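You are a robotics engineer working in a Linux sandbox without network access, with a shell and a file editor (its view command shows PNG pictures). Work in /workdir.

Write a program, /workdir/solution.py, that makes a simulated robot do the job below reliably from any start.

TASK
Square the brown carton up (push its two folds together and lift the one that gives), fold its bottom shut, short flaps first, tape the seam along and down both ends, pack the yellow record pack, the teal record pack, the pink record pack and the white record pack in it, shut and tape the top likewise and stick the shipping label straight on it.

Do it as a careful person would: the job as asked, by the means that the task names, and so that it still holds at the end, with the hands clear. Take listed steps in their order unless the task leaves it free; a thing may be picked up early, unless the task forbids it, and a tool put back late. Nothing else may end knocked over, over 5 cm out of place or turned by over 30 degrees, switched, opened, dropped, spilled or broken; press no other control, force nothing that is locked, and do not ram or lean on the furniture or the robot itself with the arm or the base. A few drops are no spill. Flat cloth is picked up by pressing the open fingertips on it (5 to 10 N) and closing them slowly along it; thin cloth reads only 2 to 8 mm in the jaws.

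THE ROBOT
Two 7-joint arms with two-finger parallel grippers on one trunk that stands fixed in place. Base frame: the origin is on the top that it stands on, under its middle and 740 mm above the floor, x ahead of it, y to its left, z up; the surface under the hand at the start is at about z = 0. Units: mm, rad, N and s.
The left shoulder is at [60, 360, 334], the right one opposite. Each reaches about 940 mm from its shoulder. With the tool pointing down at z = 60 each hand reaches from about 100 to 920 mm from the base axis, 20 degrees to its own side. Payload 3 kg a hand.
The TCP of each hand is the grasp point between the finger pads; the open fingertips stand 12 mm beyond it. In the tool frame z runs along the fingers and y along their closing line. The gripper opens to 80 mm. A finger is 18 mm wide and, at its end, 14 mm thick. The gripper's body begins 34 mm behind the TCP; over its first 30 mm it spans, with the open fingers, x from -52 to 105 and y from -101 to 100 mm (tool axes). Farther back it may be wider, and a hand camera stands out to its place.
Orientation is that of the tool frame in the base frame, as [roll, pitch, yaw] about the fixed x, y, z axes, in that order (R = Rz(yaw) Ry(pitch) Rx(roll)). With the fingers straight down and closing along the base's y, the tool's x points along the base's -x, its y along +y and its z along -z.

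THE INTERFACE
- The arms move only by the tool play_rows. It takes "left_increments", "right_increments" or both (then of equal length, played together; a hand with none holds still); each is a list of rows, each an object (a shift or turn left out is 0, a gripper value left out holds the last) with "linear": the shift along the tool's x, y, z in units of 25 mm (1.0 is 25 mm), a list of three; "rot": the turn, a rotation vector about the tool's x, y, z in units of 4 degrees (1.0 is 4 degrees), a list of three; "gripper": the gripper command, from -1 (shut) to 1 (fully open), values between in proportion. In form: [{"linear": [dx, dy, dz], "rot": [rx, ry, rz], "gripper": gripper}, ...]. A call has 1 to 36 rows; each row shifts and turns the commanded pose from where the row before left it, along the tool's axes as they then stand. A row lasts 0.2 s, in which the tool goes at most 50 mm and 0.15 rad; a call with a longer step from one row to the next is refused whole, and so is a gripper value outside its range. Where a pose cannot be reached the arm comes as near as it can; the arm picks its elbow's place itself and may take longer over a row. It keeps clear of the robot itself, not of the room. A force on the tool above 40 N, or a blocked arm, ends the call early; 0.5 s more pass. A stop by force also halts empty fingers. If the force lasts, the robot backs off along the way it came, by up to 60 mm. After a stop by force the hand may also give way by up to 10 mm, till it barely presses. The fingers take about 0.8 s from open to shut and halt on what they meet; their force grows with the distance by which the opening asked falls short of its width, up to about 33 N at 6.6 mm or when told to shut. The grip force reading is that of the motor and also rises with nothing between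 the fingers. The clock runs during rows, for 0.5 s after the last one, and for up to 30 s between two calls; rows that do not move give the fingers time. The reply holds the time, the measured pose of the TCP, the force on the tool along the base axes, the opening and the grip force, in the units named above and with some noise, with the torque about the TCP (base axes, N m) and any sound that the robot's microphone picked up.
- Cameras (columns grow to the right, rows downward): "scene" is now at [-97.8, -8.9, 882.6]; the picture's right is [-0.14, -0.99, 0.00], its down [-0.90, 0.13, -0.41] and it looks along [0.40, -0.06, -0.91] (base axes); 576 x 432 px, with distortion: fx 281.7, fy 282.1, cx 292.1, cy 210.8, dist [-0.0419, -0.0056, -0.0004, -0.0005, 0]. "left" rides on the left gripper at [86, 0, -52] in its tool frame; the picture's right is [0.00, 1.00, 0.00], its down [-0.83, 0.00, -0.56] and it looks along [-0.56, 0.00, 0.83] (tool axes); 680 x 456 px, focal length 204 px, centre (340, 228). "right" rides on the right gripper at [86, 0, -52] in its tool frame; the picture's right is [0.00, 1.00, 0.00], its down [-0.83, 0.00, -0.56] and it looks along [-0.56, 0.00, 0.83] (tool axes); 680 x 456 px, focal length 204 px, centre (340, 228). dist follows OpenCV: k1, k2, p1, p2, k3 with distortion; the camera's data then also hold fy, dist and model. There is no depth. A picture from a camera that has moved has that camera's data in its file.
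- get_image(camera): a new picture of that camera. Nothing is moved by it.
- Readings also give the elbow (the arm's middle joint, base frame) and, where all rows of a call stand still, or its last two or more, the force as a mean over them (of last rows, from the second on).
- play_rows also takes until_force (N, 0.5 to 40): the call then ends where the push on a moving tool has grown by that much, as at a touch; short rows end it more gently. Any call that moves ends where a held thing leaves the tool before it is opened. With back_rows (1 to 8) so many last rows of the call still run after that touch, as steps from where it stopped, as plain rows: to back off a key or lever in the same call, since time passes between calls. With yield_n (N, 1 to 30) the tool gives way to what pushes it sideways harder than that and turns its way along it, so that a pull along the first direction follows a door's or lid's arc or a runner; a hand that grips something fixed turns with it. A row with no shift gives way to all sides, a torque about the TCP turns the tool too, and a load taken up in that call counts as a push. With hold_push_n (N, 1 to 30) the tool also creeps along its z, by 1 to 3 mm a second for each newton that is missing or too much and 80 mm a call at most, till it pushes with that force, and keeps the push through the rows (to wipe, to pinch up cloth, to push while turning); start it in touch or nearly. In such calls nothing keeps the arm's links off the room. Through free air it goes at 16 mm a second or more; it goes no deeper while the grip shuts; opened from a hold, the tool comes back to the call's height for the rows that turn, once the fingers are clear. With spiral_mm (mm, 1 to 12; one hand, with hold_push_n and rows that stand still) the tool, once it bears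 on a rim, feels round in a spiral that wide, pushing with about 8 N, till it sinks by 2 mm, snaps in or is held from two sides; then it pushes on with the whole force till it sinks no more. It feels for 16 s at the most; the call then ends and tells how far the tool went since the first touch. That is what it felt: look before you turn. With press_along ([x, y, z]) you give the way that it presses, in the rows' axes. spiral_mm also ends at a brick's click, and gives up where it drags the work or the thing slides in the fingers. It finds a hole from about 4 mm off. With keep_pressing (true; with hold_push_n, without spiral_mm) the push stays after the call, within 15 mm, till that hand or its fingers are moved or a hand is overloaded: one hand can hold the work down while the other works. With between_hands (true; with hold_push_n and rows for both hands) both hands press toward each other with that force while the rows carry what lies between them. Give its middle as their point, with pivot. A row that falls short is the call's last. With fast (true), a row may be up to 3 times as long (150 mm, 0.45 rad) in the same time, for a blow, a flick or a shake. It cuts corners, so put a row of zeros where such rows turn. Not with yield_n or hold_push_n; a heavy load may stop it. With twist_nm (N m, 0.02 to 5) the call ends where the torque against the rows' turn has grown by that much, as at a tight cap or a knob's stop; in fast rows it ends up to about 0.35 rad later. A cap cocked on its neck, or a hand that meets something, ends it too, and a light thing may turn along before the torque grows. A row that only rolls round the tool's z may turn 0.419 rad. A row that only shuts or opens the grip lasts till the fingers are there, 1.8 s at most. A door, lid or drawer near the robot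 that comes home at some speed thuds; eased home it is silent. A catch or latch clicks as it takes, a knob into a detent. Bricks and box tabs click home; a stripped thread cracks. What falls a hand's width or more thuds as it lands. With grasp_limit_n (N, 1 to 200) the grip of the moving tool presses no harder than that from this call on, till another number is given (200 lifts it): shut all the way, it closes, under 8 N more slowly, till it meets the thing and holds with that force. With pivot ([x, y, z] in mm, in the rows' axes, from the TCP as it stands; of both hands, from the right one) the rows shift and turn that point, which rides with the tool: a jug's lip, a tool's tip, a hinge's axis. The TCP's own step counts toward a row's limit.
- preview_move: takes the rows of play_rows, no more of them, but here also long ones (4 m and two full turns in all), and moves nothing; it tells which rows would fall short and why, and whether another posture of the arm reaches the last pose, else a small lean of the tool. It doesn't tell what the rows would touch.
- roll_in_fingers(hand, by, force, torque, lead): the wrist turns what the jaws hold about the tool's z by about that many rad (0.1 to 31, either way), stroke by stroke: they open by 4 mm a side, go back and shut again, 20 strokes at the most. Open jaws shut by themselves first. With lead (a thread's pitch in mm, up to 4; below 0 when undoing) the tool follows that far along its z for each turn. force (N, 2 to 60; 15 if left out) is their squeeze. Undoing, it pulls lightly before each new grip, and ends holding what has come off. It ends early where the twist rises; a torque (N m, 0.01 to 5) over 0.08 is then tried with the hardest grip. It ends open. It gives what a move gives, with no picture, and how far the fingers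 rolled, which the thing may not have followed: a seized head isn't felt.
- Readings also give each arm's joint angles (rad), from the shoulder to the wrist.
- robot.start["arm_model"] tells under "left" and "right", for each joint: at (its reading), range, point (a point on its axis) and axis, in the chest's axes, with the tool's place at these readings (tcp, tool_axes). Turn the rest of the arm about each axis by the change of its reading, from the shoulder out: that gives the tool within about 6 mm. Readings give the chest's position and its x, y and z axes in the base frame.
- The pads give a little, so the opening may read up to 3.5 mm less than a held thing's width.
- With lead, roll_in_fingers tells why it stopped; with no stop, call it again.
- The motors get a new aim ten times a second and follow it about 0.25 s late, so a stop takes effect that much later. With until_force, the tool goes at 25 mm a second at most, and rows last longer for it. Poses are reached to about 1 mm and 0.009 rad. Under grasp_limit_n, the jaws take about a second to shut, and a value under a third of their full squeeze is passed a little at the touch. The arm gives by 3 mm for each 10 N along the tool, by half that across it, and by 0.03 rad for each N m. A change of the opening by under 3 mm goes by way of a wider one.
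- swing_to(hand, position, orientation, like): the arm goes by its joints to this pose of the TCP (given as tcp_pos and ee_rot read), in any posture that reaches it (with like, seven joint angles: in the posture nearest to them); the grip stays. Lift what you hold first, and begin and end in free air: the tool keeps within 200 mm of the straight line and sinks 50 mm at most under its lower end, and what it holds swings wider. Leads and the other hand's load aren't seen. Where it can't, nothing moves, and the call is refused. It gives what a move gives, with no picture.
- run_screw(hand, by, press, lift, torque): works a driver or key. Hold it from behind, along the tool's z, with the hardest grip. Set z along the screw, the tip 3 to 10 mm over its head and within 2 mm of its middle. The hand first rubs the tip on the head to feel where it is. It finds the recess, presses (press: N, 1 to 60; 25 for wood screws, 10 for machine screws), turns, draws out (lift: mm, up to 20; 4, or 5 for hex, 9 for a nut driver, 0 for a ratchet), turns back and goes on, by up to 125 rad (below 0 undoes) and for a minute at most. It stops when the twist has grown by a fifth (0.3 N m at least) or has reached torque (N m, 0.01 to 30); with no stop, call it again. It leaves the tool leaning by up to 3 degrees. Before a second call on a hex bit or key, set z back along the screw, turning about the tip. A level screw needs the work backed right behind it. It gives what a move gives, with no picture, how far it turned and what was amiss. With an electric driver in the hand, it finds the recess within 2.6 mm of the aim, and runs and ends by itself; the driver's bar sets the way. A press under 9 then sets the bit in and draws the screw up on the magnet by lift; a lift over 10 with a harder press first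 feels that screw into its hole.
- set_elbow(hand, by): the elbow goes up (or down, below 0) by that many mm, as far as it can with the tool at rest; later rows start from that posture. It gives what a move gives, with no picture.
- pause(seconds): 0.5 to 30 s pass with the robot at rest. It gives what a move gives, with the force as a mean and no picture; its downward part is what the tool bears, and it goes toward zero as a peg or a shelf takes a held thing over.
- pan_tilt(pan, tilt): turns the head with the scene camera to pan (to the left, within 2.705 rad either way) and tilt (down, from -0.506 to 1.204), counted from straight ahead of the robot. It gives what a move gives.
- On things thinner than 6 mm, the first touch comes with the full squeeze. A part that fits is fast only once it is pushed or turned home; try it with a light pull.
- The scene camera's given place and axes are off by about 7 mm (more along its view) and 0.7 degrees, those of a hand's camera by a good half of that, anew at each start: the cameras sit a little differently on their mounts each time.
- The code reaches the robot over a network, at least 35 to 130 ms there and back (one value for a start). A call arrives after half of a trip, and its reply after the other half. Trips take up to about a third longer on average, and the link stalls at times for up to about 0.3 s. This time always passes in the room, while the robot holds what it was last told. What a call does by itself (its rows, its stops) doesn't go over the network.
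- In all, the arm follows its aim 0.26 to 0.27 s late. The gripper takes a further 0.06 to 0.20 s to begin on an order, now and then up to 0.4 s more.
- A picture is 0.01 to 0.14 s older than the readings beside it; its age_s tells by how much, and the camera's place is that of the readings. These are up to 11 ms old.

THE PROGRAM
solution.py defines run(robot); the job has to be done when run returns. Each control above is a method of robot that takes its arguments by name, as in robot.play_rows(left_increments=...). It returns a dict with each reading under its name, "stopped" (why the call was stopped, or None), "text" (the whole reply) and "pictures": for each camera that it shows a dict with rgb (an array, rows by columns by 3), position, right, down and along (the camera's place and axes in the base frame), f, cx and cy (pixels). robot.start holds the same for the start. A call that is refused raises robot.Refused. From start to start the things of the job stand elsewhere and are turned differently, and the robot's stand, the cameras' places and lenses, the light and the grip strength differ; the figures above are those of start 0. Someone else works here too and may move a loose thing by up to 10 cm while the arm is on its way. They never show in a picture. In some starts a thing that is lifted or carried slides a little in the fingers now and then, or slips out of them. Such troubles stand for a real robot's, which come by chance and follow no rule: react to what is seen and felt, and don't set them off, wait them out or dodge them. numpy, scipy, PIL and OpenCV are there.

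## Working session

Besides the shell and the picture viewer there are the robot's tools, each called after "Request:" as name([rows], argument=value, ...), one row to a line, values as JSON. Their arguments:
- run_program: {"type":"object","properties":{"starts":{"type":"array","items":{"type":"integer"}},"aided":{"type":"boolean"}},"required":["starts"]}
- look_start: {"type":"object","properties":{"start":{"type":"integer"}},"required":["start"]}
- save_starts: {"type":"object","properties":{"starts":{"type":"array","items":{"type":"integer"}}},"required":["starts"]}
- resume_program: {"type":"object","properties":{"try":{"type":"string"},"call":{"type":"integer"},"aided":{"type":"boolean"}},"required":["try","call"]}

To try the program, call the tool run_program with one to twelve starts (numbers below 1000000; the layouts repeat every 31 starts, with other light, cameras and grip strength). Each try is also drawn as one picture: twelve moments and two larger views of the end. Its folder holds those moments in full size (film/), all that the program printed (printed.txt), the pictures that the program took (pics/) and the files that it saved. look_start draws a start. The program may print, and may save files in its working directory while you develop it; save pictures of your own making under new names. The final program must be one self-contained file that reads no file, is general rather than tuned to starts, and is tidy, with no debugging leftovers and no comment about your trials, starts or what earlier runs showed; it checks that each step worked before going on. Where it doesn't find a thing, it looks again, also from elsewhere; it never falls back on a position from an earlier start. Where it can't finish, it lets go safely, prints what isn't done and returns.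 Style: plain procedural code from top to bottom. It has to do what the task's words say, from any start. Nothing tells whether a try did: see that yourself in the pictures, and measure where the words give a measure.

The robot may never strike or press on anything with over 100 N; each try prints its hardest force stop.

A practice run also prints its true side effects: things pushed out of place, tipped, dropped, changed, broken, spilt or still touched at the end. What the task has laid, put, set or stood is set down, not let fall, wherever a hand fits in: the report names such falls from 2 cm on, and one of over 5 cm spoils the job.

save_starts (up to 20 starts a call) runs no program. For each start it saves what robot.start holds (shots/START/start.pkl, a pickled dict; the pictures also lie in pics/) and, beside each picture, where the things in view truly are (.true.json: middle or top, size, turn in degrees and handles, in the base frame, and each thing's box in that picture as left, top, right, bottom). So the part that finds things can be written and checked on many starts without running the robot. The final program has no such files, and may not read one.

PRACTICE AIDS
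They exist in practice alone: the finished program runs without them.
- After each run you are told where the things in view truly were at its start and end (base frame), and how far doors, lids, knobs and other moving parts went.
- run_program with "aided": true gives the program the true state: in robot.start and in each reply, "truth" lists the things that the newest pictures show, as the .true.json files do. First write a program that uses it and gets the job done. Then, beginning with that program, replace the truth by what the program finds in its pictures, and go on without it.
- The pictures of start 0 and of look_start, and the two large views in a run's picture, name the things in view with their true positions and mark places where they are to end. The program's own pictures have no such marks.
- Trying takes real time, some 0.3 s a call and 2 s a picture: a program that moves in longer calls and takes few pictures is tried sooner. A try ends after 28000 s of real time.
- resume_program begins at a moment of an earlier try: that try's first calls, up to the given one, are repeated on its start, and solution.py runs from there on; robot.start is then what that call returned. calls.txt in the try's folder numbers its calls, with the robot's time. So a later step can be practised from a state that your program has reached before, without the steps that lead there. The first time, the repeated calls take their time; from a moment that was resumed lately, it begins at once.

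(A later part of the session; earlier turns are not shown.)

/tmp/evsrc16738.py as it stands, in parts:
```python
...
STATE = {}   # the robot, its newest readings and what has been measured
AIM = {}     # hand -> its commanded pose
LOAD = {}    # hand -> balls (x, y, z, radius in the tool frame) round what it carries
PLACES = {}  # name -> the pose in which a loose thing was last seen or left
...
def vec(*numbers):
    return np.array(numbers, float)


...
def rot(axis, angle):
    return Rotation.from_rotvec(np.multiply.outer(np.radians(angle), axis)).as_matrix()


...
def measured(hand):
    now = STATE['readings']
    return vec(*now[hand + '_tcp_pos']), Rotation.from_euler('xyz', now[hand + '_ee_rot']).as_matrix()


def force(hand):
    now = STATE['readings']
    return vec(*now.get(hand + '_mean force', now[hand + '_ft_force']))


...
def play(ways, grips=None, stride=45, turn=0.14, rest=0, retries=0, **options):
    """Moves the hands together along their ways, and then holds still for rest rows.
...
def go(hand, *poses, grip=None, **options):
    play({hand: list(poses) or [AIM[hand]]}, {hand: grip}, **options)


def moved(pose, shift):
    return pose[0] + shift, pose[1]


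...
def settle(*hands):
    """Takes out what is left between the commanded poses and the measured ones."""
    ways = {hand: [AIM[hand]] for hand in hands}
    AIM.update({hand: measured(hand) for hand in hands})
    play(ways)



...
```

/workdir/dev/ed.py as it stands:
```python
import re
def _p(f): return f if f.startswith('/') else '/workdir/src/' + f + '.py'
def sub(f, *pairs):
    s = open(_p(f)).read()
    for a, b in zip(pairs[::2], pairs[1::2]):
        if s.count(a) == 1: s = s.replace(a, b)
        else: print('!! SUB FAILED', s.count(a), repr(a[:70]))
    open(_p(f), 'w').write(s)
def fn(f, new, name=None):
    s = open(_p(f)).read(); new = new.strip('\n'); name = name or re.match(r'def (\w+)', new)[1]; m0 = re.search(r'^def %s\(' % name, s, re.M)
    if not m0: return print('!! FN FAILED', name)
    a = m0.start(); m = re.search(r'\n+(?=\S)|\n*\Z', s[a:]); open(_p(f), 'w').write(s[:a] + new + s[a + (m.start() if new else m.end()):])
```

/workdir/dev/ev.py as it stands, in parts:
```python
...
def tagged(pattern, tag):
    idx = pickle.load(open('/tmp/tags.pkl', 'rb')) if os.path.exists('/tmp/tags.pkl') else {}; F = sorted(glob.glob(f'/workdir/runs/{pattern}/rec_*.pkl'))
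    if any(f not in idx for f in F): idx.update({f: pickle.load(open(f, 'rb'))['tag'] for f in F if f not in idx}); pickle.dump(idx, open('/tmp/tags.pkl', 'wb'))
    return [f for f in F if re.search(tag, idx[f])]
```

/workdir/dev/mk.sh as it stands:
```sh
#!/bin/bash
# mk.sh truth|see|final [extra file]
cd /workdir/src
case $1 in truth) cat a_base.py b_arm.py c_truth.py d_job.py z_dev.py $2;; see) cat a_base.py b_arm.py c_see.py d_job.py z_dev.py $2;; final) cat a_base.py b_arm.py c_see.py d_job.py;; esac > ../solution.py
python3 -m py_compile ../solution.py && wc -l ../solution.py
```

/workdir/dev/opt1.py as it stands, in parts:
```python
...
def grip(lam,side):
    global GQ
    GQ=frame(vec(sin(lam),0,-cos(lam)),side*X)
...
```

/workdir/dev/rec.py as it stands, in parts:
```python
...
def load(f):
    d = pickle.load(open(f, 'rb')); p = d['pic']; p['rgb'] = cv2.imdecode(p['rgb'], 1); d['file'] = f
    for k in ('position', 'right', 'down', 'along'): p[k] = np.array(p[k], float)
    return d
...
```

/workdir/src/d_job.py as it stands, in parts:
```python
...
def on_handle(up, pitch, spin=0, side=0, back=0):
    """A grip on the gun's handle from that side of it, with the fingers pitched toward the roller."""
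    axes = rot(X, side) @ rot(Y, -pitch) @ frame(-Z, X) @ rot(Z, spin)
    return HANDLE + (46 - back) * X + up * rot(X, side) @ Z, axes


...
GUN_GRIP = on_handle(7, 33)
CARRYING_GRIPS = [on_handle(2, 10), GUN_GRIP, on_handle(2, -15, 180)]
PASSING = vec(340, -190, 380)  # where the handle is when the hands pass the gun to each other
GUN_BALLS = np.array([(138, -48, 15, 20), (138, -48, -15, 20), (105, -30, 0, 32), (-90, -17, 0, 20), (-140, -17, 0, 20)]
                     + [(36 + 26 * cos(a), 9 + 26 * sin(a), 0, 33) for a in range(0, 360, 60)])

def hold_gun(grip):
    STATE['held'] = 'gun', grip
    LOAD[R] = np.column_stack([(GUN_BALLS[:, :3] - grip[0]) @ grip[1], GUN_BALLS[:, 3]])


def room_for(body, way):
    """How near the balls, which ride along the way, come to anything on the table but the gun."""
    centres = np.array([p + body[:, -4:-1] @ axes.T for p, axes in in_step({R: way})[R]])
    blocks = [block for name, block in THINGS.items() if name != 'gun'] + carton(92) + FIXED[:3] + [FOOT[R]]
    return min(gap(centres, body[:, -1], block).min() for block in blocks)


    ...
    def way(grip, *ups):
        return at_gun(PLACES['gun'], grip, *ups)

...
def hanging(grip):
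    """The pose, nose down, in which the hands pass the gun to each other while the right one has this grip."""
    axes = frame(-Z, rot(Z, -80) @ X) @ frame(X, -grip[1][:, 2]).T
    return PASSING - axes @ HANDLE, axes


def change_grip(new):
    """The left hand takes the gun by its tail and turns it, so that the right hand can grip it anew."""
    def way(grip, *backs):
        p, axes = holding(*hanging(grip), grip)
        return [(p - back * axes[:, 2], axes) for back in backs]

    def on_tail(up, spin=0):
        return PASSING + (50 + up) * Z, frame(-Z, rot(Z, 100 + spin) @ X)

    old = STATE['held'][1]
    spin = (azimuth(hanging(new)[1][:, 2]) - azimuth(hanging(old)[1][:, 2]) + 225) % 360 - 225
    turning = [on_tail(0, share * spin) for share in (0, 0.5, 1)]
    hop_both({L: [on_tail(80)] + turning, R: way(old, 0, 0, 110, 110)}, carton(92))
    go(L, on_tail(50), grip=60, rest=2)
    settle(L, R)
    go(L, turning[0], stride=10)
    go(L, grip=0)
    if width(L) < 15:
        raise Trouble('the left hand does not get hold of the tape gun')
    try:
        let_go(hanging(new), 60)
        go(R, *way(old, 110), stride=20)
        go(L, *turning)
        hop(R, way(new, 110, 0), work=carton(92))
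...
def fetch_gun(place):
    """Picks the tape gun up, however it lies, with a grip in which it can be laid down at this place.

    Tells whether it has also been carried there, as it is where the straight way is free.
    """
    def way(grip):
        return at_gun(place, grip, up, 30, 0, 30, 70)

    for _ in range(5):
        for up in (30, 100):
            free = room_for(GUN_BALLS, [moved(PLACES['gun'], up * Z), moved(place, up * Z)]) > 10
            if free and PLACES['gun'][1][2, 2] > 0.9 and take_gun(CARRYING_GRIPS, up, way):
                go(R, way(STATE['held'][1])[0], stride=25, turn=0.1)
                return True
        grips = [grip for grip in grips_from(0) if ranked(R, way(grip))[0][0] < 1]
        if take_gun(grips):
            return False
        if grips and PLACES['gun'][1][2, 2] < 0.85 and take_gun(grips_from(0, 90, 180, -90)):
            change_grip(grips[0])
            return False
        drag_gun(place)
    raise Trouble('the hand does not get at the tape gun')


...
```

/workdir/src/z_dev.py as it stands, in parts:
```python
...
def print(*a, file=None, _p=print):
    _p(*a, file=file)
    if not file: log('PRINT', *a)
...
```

Request:
run_program(starts=[24,4], aided=true)

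```text
start 24: the program ran to its end; ended at 102 s after 51 calls; force stops 0; side effects: ds gun is still touched; picture: runs/082_start24/film.png
truly, at the start (base frame, mm): yellow record pack middle [95.0, 145.0, 92.0], turned -50.0 degrees; brown carton inside top [117.0, -90.0, 94.0], turned -90.0 degrees; teal record pack middle [234.0, 130.0, 92.0], turned -86.0 degrees; pink record pack middle [317.0, 129.0, 92.0], turned -96.0 degrees; white record pack middle [404.0, 152.0, 92.0], turned -100.0 degrees; shipping label middle [330.0, -435.0, 75.0], turned -88.0 degrees; leaflet middle [540.0, -180.0, 133.0], turned -90.0 degrees; brown carton back top flap middle [363.0, -270.0, 12.0], turned to 0.0 degrees (shut 90.0, open 0.0)
truly, at the end (base frame, mm): yellow record pack middle [95.0, 145.0, 92.0], turned -50.0 degrees; brown carton inside top [117.0, -90.0, 94.0], turned -90.0 degrees; teal record pack middle [234.0, 130.0, 92.0], turned -86.0 degrees; pink record pack middle [317.0, 129.0, 92.0], turned -96.0 degrees; white record pack middle [404.0, 152.0, 92.0], turned -100.0 degrees; shipping label middle [330.0, -435.0, 75.0], turned -88.0 degrees; red tape gun middle [351.0, -155.0, 300.0], turned 100.0 degrees; leaflet middle [540.0, -180.0, 133.0], turned -90.0 degrees; brown carton back top flap middle [363.0, -270.0, 12.0], turned to 0.0 degrees (shut 90.0, open 0.0); brown carton left top flap middle [359.0, -75.0, 9.0], turned to 0.0 degrees (shut 90.0, open 0.0); brown carton front top flap middle [363.0, -90.0, 2.0], turned to 0.0 degrees (shut 90.0, open 0.0); brown carton back wall middle [214.0, -270.0, 12.0], turned to 178.0 degrees (shut 90.0, open 0.0); brown carton left wall middle [214.0, -75.0, 9.0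], turned to 2.0 degrees (shut 90.0, open 0.0); label feeder middle [356.0, -435.0, 38.0], turned -88.0 degrees; brown carton back bottom flap middle [65.0, -270.0, 12.0], turned to 0.0 degrees (shut 90.0, open 0.0)
truly, parts that move: brown carton back top flap turns from 90 (shut) to 0 (open) degrees: 0 at the start, 0 to 0 on the way, 0 at the end; brown carton left top flap turns from 90 (shut) to 0 (open) degrees: 0 at the start, 0 to 0 on the way, 0 at the end; brown carton front top flap turns from 90 (shut) to 0 (open) degrees: 0 at the start, 0 to 0 on the way, 0 at the end; brown carton back wall turns from 90 (shut) to 0 (open) degrees: 178 at the start, 178 to 178 on the way, 178 at the end; brown carton left wall turns from 90 (shut) to 0 (open) degrees: 2 at the start, 2 to 2 on the way, 2 at the end; brown carton left bottom flap turns from 90 (shut) to 0 (open) degrees: 0 at the start, 0 to 0 on the way, 0 at the end; brown carton back bottom flap turns from 90 (shut) to 0 (open) degrees: 0 at the start, 0 to 0 on the way, 0 at the end; brown carton front bottom flap turns from 90 (shut) to 0 (open) degrees: 0 at the start, 0 to 0 on the way, 0 at the end

start 4: the program ran to its end; ended at 102 s after 53 calls; force stops 0; side effects: none; picture: runs/082_start4/film.png
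truly, at the start (base frame, mm): yellow record pack middle [137.0, 183.0, 92.0], turned -95.0 degrees; brown carton inside top [103.0, -119.0, 94.0], turned -81.0 degrees; teal record pack middle [203.0, 141.0, 92.0], turned -96.0 degrees; pink record pack middle [292.0, 175.0, 92.0], turned -77.0 degrees; white record pack middle [425.0, 173.0, 92.0], turned -72.0 degrees; shipping label middle [279.0, -447.0, 75.0], turned -104.0 degrees; leaflet middle [546.0, -234.0, 133.0], turned -92.0 degrees; brown carton back top flap middle [375.0, -256.0, 12.0], turned to 0.0 degrees (shut 90.0, open 0.0)
truly, at the end (base frame, mm): yellow record pack middle [137.0, 183.0, 92.0], turned -95.0 degrees; brown carton inside top [103.0, -119.0, 94.0], turned -81.0 degrees; teal record pack middle [203.0, 141.0, 92.0], turned -96.0 degrees; pink record pack middle [292.0, 175.0, 92.0], turned -77.0 degrees; white record pack middle [425.0, 173.0, 92.0], turned -72.0 degrees; shipping label middle [279.0, -447.0, 75.0], turned -104.0 degrees; leaflet middle [547.0, -234.0, 133.0], turned -92.0 degrees; red tape gun middle [359.0, -34.0, 38.0], turned -146.0 degrees; brown carton back top flap middle [375.0, -256.0, 12.0], turned to 0.0 degrees (shut 90.0, open 0.0); brown carton left top flap middle [340.0, -65.0, 9.0], turned to 0.3 degrees (shut 90.0, open 0.0); brown carton front top flap middle [346.0, -79.0, 2.0], turned to -0.0 degrees (shut 90.0, open 0.0); brown carton back wall middle [229.0, -281.0, 12.0], turned to 178.0 degrees (shut 90.0, open 0.0); brown carton left wall middle [197.0, -88.0, 9.0], turned to 2.0 degrees (shut 90.0, open 0.0); label feeder middle [304.0, -453.0, 38.0], turned -104.0 degrees; brown carton back bottom flap middle [82.0, -305.0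, 12.0], turned to 0.1 degrees (shut 90.0, open 0.0)
truly, parts that move: brown carton back top flap turns from 90 (shut) to 0 (open) degrees: 0 at the start, 0 to 0 on the way, 0 at the end; brown carton back wall turns from 90 (shut) to 0 (open) degrees: 178 at the start, 178 to 178 on the way, 178 at the end; brown carton left top flap turns from 90 (shut) to 0 (open) degrees: 0 at the start, 0 to 0.3 on the way, 0.3 at the end; brown carton front top flap turns from 90 (shut) to 0 (open) degrees: 0 at the start, 0 to 0 on the way, -0 at the end; brown carton left wall turns from 90 (shut) to 0 (open) degrees: 2 at the start, 2 to 2 on the way, 2 at the end; brown carton back bottom flap turns from 90 (shut) to 0 (open) degrees: 0 at the start, 0 to 0.1 on the way, 0.1 at the end; brown carton left bottom flap turns from 90 (shut) to 0 (open) degrees: 0 at the start, 0 to 0 on the way, 0 at the end; brown carton front bottom flap turns from 90 (shut) to 0 (open) degrees: 0 at the start, 0 to 0 on the way, 0 at the end
```

```bash
cd /workdir/runs; for s in 24 4; do grep -E "change_grip|FAILED" 082_start$s/log.txt | cut -c1-150; done
```

```text
  COST 1.22 change_grip/hop_both
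#47 97 change_grip l(341,-192,479) F(0,-1,-1) w60   
#48 98 change_grip/settle l(339,-190,480) F(0,0,0) w60 r(340,-192,358) F(0,0,-4) w22   
#49 100 change_grip l(338,-188,430) F(0,-1,0) w60   
#50 101 change_grip l(338,-188,430) F(0,0,0) w0   
FAILED Trouble('the left hand does not get hold of the tape gun') ['run', 'change_grip']
  COST 1.27 change_grip/hop_both
#46 94 change_grip l(341,-190,480) F(0,0,-1) w60   
#47 95 change_grip/settle l(340,-190,480) F(0,-1,1) w60 r(340,-192,359) F(0,0,-3) w22   
#48 96 change_grip l(340,-190,431) F(1,-1,-1) w60   
#49 97 change_grip l(340,-190,430) F(0,0,0) w22   
#50 99 change_grip/let_go r(340,-192,359) F(1,0,-2) w60  STOP stopped in row 1 (left hand): the held thing left the tool; the commanded pose is now th
#51 100 change_grip/feel l(340,-190,420) F(0,1,0) w0  touch 
#52 101 change_grip l(340,-190,420) F(0,0,0) w44   
FAILED Slipped('it slipped out of the fingers') ['run', 'change_grip', 'let_go', 'go', 'play', 'command', 'command']
```

```bash
cd /workdir/dev; cat > /tmp/t.py <<'EOF'
exec(open('/workdir/dev/ev.py').read())
for pat in ('082*','079*','081*','075*'):
  for run in sorted(glob.glob('/workdir/runs/'+pat)):
    out=[]
    for f in tagged(run.split('/')[-1],'lay_gun/see_held|^$'):
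        r=pickle.load(open(f,'rb')); t=r['truth'].get('red tape gun'); h=r['state'].get('held')
        if not (t and h and h[0]=='gun'): continue
        STATE['readings']=r['r']; p,Q=measured(R); g=h[1]
        d=(vec(*t['centre'])-t['handles'][0])@Q@g[1].T
        out.append('[x%d p%d s%d z%d: %d F%.0f]'%(g[0][0],np.degrees(np.arcsin(g[1][0,2])),g[1][0,0]<0,round(g[1][2,2]),np.degrees(np.arctan2(d[2],d[0])),r['r']['right_grasp_force']))
    print(run[-11:],*out)
EOF
OMP_NUM_THREADS=1 python3 /tmp/t.py
```

```text
Traceback (most recent call last):
  File "/tmp/t.py", line 1, in <module>
    exec(open('/workdir/dev/ev.py').read())
    ~~~~^^^^^^^^^^^^^^^^^^^^^^^^^^^^^^^^^^^
  File "<string>", line 2, in <module>
ModuleNotFoundError: No module named 'rec'
```

```bash
cd /workdir/dev; cp /tmp/t.py droop.py; OMP_NUM_THREADS=1 python3 droop.py | sed 's/ z-1//g; s/x-42 //g' | cut -c1-230
```

```text
082_start24 [x-41 p-14 s1: -1 F23] [x-66 p5 s1: -28 F23]
/082_start4 [x-41 p-14 s1: 0 F28]
079_start18 [p-14 s1: 2 F38] [x-41 p33 s0: 0 F39] [x-66 p5 s0 z1: 0 F39] [p5 s0: 0 F39] [x-41 p-14 s1: 0 F39]
079_start25 [x-41 p-14 s1: 0 F39] [x-43 p33 s0: 0 F39] [x-66 p5 s0 z1: 0 F39] [p5 s0: 12 F39] [x-40 p10 s0: 0 F39]
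/079_start9 [p33 s0: 1 F39] [p33 s0: 0 F39] [x-66 p5 s0 z1: 0 F39]
/081_start0 [x-43 p-14 s1: 0 F33] [p5 s0: 4 F32] [x-43 p5 s0: -4 F33] [x-41 p33 s0: -1 F33] [x-40 p33 s0: 1 F33]
/081_start1 [p33 s0: 0 F24] [x-44 p33 s0: 0 F23] [p5 s0: 5 F23] [p5 s0: 1 F22]
081_start10 [x-43 p33 s0: 0 F38]
081_start13 [x-40 p-14 s1: 0 F38]
081_start16 [x-43 p10 s0: 0 F28] [p33 s0: 0 F28] [x-41 p33 s0: 0 F28]
/081_start2 [x-41 p-14 s1: 0 F25] [x-41 p-14 s1: -1 F25] [x-41 p5 s1: -7 F25] [p5 s0: -1 F25]
081_start23 [p-14 s1: 0 F36] [p33 s0: 0 F36] [p-14 s1: 0 F37] [p5 s0: 3 F37]
/081_start5 [x-41 p-14 s1: 0 F31] [x-43 p33 s0: 1 F31]
75_start125 [p33 s0: 0 F33] [p33 s0: 0 F33] [x-41 p-14 s1: 0 F33]
75_start131 [p33 s0: 0 F37] [p33 s0: 0 F37] [x-41 p-14 s1: 0 F37]
75_start133 [x-41 p-14 s1: 0 F35] [p10 s0: 0 F35] [p33 s0: 0 F35] [x-41 p33 s0: 0 F35] [p-14 s1: 0 F35]
75_start136 [x-40 p33 s0: 0 F34] [x-43 p33 s0: 0 F34] [x-41 p-14 s1: 0 F34]
75_start137 [p33 s0: 0 F22] [x-43 p33 s0: -1 F22] [p-14 s1: -22 F22]
75_start138 [p10 s0: 1 F34] [x-41 p33 s0: 0 F35] [x-43 p33 s0: 0 F35] [x-41 p-14 s1: 0 F35]
75_start140 [p33 s0: 0 F44] [p33 s0: 0 F44] [x-39 p-14 s1: 0 F44]
75_start142 [x-40 p-14 s1: 0 F32] [p33 s0: 1 F33] [x-43 p33 s0: 0 F33] [x-41 p-14 s1: 0 F33]
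75_start143 [p-14 s1: 0 F22] [x-43 p33 s0: 0 F23] [x-43 p33 s0: 0 F22] [p-14 s1: -3 F23]
75_start144 [p-14 s1: -3 F23] [p33 s0: 2 F23] [x-41 p33 s0: 0 F24] [x-40 p-14 s1: -13 F23]
75_start145 [x-41 p10 s0: 0 F34] [p33 s0: 0 F34] [x-43 p33 s0: 0 F34] [x-41 p-14 s1: 0 F34]
75_start146 [x-41 p33 s0: 0 F26] [p33 s0: -1 F26] [x-40 p-14 s1: -1 F26]
```

```bash
cd /workdir/dev; cat > com.py <<'EOF'
exec(open('/workdir/dev/ev.py').read())
A=[];B=[];W=[];E=[]
for pat in ('079*','081*','078*'):
    for f in tagged(pat,'(lay_gun|tape)/see_held'):
        r=pickle.load(open(f,'rb')); h=r['state'].get('held')
        STATE['readings']=r['r']; p,Q=measured(R); g=h[1]
        if not np.allclose(g[1],GUN_GRIP[1]): continue
        G=Q@g[1].T; F=vec(0,0,-4.3); W.append(force(R)); A.append(np.cross(G.T,F).T); B.append(1000*vec(*r['r']['right_wrist_torque'])+A[-1]@g[0])
A=np.vstack(A);B=np.hstack(B); c=np.linalg.lstsq(A,B,rcond=None)[0]; print(c,(A@c-B).reshape(-1,3).std(0),np.mean(W,0),np.std(W,0),len(W)); print(r['r']['text'][:900])
EOF
OMP_NUM_THREADS=1 python3 com.py; cat /tmp/all.txt
```

```text
[22.   1.8  1.5] [22.8 25.3 21.3] [ 0.1  0.  -4.2] [0.4 0.4 0.5] 59
time_s: 1086.9
left_tcp_pos: [130.4, 950.6, 295.6]
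left_ee_rot: [-3.126, -0.042, -2.428]
left_ft_force: [0.9, -1.0, 0.1]
left_wrist_torque: [0.0, -0.04, 0.0]
left_width: 0.0
left_grasp_force: 30.0
left_joint angles: [-2.025, 0.236, 0.618, 1.901, -0.169, 1.096, -0.623]
left_elbow: [44.0, 506.4, 625.7]
right_tcp_pos: [105.5, -656.2, 100.9]
right_ee_rot: [3.138, -0.262, 2.998]
right_ft_force: [-0.8, -0.6, -3.7]
right_wrist_torque: [-0.07, 0.28, 0.0]
right_width: 21.9
right_grasp_force: 39.9
right_joint angles: [-0.661, -0.154, -0.778, 2.925, -0.757, 0.536, -0.588]
right_elbow: [31.8, -412.7, 654.7]
chest position: [0.0, 0.1, 333.8]
chest axes: [[1.0, -0.0001, 0.0], [0.0001, 1.0, 0.0001], [0.0, -0.0001, 1.0]]
head pan, tilt: [-0.169, 1.141]
```

```bash
cd /workdir/dev; cat > _e.py <<'EOF'
from ed import *
fn('d_job','''def hold_gun(grip):
    """Notes the grip on the gun.  In a weak grip the gun droops till its tail meets the palm."""
    STATE['held'] = 'gun', grip
    droop = np.clip(33 - np.degrees(np.arcsin(grip[1][0, 2])), 0, 25) * np.sign(grip[1][0, 0])
    LOAD[R] = np.vstack([np.column_stack([(GUN_BALLS[:, :3] - grip[0]) @ grip[1] @ rot(Y, angle), GUN_BALLS[:, 3]])
                         for angle in {0, round(droop)}])
''')
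sub('d_job','''    go(L, on_tail(50), grip=60, rest=2)
    settle(L, R)
''','''    for gain in (1, 0.5, 0.3):
        old = old[0], old[1] @ rot(Y, gain * out_of_plumb(old))
        play({L: [on_tail(60)], R: way(old, 0)}, {L: 60}, rest=2)
    settle(L, R)
''','''def change_grip(new):''','''def out_of_plumb(grip):
    """The angle by which the hanging gun has turned in the fingers, as told by the torque of its weight."""
    lever = hanging(grip)[1] @ (vec(22, 2, 1) - grip[0]) / 1000
    torque = vec(*STATE['readings']['right_wrist_torque']) - np.cross(lever, -GUN_WEIGHT * Z)
    return np.degrees(torque @ AIM[R][1][:, 1] / GUN_WEIGHT / -lever[2])


def change_grip(new):''','''PASSING = vec(340''','''GUN_WEIGHT = 4.3
PASSING = vec(340''','''        for up in (30, 100):
            free = room_for(GUN_BALLS, [moved(PLACES['gun'], up * Z), moved(place, up * Z)]) > 10
''','''        for up, nose in ((30, 10), (140, 80)):
            free = room_for(GUN_BALLS, [moved(PLACES['gun'], nose * Z), moved(place, nose * Z)]) > 10
''')
EOF
python3 _e.py; cat > /tmp/t.py <<'EOF'
import sys; sys.argv=["x"]
exec(open('/workdir/dev/off2.py').read())
for g in (on_handle(2,10),on_handle(2,-15,180),on_handle(2,5,0,180),GUN_GRIP):
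    hold_gun(g); print(LOAD[R][::11])
EOF
python3 /tmp/t.py; ./mk.sh see /workdir/dev/exp_b.py
```

```text
[[179.5  31.   18.5  20. ]
 [158.   31.   87.1  20. ]]
[[-170.5  -31.   -59.1   20. ]
 [-179.5  -31.    18.5   20. ]]
[[177.8 -31.   32.6  20. ]
 [147.4 -31.  104.7  20. ]]
[[155.3  31.   91.3  20. ]]
2297 ../solution.py
```

Request:
run_program(starts=[24,4], aided=true)

```text
start 24: the program ran to its end; ended at 111 s after 57 calls; force stops 1, the hardest at 49 N; side effects: none; picture: runs/083_start24/film.png
truly, at the start (base frame, mm): yellow record pack middle [95.0, 145.0, 92.0], turned -50.0 degrees; brown carton inside top [117.0, -90.0, 94.0], turned -90.0 degrees; teal record pack middle [234.0, 130.0, 92.0], turned -86.0 degrees; pink record pack middle [317.0, 129.0, 92.0], turned -96.0 degrees; white record pack middle [404.0, 152.0, 92.0], turned -100.0 degrees; shipping label middle [330.0, -435.0, 75.0], turned -88.0 degrees; leaflet middle [540.0, -180.0, 133.0], turned -90.0 degrees; brown carton back top flap middle [363.0, -270.0, 12.0], turned to 0.0 degrees (shut 90.0, open 0.0)
truly, at the end (base frame, mm): yellow record pack middle [95.0, 145.0, 92.0], turned -50.0 degrees; brown carton inside top [117.0, -90.0, 94.0], turned -90.0 degrees; teal record pack middle [234.0, 130.0, 92.0], turned -86.0 degrees; pink record pack middle [317.0, 129.0, 92.0], turned -96.0 degrees; white record pack middle [404.0, 152.0, 92.0], turned -100.0 degrees; shipping label middle [330.0, -435.0, 75.0], turned -88.0 degrees; red tape gun middle [332.0, -70.0, 39.0], turned -130.0 degrees; leaflet middle [552.0, -178.0, 133.0], turned -91.0 degrees; brown carton back top flap middle [363.0, -270.0, 12.0], turned to 0.4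 degrees (shut 90.0, open 0.0); brown carton left top flap middle [359.0, -75.0, 9.0], turned to 0.3 degrees (shut 90.0, open 0.0); brown carton front top flap middle [363.0, -90.0, 2.0], turned to 0.1 degrees (shut 90.0, open 0.0); brown carton back wall middle [214.0, -270.0, 12.0], turned to 178.0 degrees (shut 90.0, open 0.0); brown carton left wall middle [214.0, -75.0, 9.0], turned to 2.0 degrees (shut 90.0, open 0.0); label feeder middle [356.0, -435.0, 38.0], turned -88.0 degrees; brown carton back bottom flap middle [65.0, -270.0, 12.0], turned to 0.0 degrees (shut 90.0, open 0.0)
truly, parts that move: brown carton back top flap turns from 90 (shut) to 0 (open) degrees: 0 at the start, 0 to 0.4 on the way, 0.4 at the end; brown carton left top flap turns from 90 (shut) to 0 (open) degrees: 0 at the start, 0 to 0.3 on the way, 0.3 at the end; brown carton front top flap turns from 90 (shut) to 0 (open) degrees: 0 at the start, 0 to 0.1 on the way, 0.1 at the end; brown carton back wall turns from 90 (shut) to 0 (open) degrees: 178 at the start, 178 to 178 on the way, 178 at the end; brown carton left wall turns from 90 (shut) to 0 (open) degrees: 2 at the start, 2 to 2 on the way, 2 at the end; brown carton left bottom flap turns from 90 (shut) to 0 (open) degrees: 0 at the start, 0 to 0 on the way, 0 at the end; brown carton back bottom flap turns from 90 (shut) to 0 (open) degrees: 0 at the start, 0 to 0 on the way, 0 at the end; brown carton front bottom flap turns from 90 (shut) to 0 (open) degrees: 0 at the start, 0 to 0 on the way, 0 at the end

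start 4: the program ran to its end; ended at 111 s after 56 calls; force stops 1, the hardest at 49 N; side effects: none; picture: runs/083_start4/film.png
truly, at the start (base frame, mm): yellow record pack middle [137.0, 183.0, 92.0], turned -95.0 degrees; brown carton inside top [103.0, -119.0, 94.0], turned -81.0 degrees; teal record pack middle [203.0, 141.0, 92.0], turned -96.0 degrees; pink record pack middle [292.0, 175.0, 92.0], turned -77.0 degrees; white record pack middle [425.0, 173.0, 92.0], turned -72.0 degrees; shipping label middle [279.0, -447.0, 75.0], turned -104.0 degrees; leaflet middle [546.0, -234.0, 133.0], turned -92.0 degrees; brown carton back top flap middle [375.0, -256.0, 12.0], turned to 0.0 degrees (shut 90.0, open 0.0)
truly, at the end (base frame, mm): yellow record pack middle [137.0, 183.0, 92.0], turned -95.0 degrees; brown carton inside top [103.0, -122.0, 97.0], turned -81.0 degrees; teal record pack middle [203.0, 141.0, 92.0], turned -96.0 degrees; pink record pack middle [292.0, 175.0, 92.0], turned -77.0 degrees; white record pack middle [425.0, 173.0, 92.0], turned -72.0 degrees; shipping label middle [279.0, -447.0, 75.0], turned -104.0 degrees; red tape gun middle [390.0, -220.0, 87.0], turned 166.0 degrees; leaflet middle [552.0, -236.0, 133.0], turned -91.0 degrees; brown carton back top flap middle [375.0, -257.0, 9.0], turned to 0.4 degrees (shut 90.0, open 0.0); brown carton left top flap middle [339.0, -65.0, 13.0], turned to -0.1 degrees (shut 90.0, open 0.0); brown carton front top flap middle [346.0, -79.0, 6.0], turned to 0.3 degrees (shut 90.0, open 0.0); brown carton back wall middle [228.0, -281.0, 9.0], turned to 178.0 degrees (shut 90.0, open 0.0); brown carton left wall middle [196.0, -89.0, 13.0], turned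 to 2.0 degrees (shut 90.0, open 0.0); label feeder middle [304.0, -453.0, 38.0], turned -104.0 degrees; brown carton back bottom flap middle [81.0, -305.0, 9.0], turned to 0.1 degrees (shut 90.0, open 0.0)
truly, parts that move: brown carton back top flap turns from 90 (shut) to 0 (open) degrees: 0 at the start, 0 to 0.4 on the way, 0.4 at the end; brown carton back wall turns from 90 (shut) to 0 (open) degrees: 178 at the start, 178 to 178 on the way, 178 at the end; brown carton left top flap turns from 90 (shut) to 0 (open) degrees: 0 at the start, -0.1 to 0 on the way, -0.1 at the end; brown carton front top flap turns from 90 (shut) to 0 (open) degrees: 0 at the start, 0 to 0.3 on the way, 0.3 at the end; brown carton left wall turns from 90 (shut) to 0 (open) degrees: 2 at the start, 2 to 2 on the way, 2 at the end; brown carton back bottom flap turns from 90 (shut) to 0 (open) degrees: 0 at the start, 0 to 0.1 on the way, 0.1 at the end; brown carton left bottom flap turns from 90 (shut) to 0 (open) degrees: 0 at the start, 0 to 0 on the way, 0 at the end; brown carton front bottom flap turns from 90 (shut) to 0 (open) degrees: 0 at the start, 0 to 0 on the way, 0 at the end
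```

```bash
cd /workdir; echo ----; grep -E "change_grip|FAILED" runs/083_start*/log.txt | head -60; echo; cat /tmp/all.txt | head -40
```

```text
----
runs/083_start24/log.txt:  COST 1.22 change_grip/hop_both
runs/083_start24/log.txt:#47 95 change_grip l(341,-191,490) F(0,0,0) w60 r(341,-192,359) F(0,0,-4) w22   
runs/083_start24/log.txt:#48 96 change_grip l(341,-191,490) F(0,0,0) w60 r(340,-192,359) F(0,0,-4) w22   
runs/083_start24/log.txt:#49 97 change_grip l(341,-191,490) F(0,0,0) w60 r(340,-192,359) F(0,0,-4) w22   
runs/083_start24/log.txt:#50 98 change_grip/settle l(340,-190,490) F(0,0,1) w60 r(340,-191,358) F(0,1,-4) w22   
runs/083_start24/log.txt:#51 100 change_grip l(339,-190,443) F(-2,3,28) w60   
runs/083_start24/log.txt:#52 105 change_grip l(340,-190,444) F(-1,4,28) w24   
runs/083_start24/log.txt:#53 107 change_grip/let_go r(339,-191,349) F(1,-4,-29) w60 LEAFLET(552,-178,133 y-91)  {'heard': 'thud'}
runs/083_start24/log.txt:#54 108 change_grip r(338,-198,356) F(-1,0,-3) w60 RED(332,-70,39 y-130) STOP stopped in row 3 (left hand): the force on the tool passed its limit at 49 N (the readings are from after the  
runs/083_start24/log.txt:#55 109 change_grip/feel l(338,-195,450) F(0,0,0) w24  touch 
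runs/083_start24/log.txt:#56 110 change_grip l(339,-195,450) F(0,0,0) w45   
runs/083_start24/log.txt:FAILED Trouble('stopped in row 3 (left hand): the force on the tool passed its limit at 49 N (the readings are from after the stop) (hand on the other arm); the commanded pose is now the measured one') ['run', 'change_grip', 'go', 'play']
runs/083_start4/log.txt:  COST 1.27 change_grip/hop_both
runs/083_start4/log.txt:#46 95 change_grip l(340,-190,490) F(0,0,0) w60 r(340,-190,359) F(0,0,-5) w22   
runs/083_start4/log.txt:#47 96 change_grip l(340,-190,490) F(0,0,0) w60 r(340,-190,358) F(0,0,-4) w22   
runs/083_start4/log.txt:#48 98 change_grip l(340,-190,490) F(0,0,0) w60 r(340,-190,358) F(0,0,-4) w22   
runs/083_start4/log.txt:#49 98 change_grip/settle l(340,-190,490) F(0,0,0) w60 r(341,-191,360) F(0,0,-4) w22   
runs/083_start4/log.txt:#50 100 change_grip l(340,-191,444) F(-1,4,29) w60   
runs/083_start4/log.txt:#51 106 change_grip l(340,-191,444) F(-2,4,29) w24   
runs/083_start4/log.txt:#52 107 change_grip/let_go r(339,-191,350) F(2,-3,-30) w60 LEAFLET(552,-236,133 y-91)  {'heard': 'thud'}
runs/083_start4/log.txt:#53 108 change_grip r(340,-198,356) F(0,0,-2) w60 RED(390,-220,87 y166) STOP stopped in row 3 (left hand): the force on the tool passed its limit at 49 N (the readings are from after the  
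runs/083_start4/log.txt:#54 109 change_grip/feel l(339,-196,449) F(1,0,2) w24  touch 
runs/083_start4/log.txt:#55 111 change_grip l(339,-196,449) F(0,0,0) w45   
runs/083_start4/log.txt:FAILED Trouble('stopped in row 3 (left hand): the force on the tool passed its limit at 49 N (the readings are from after the stop) (hand on the other arm); the commanded pose is now the measured one') ['run', 'change_grip', 'go', 'play']
```

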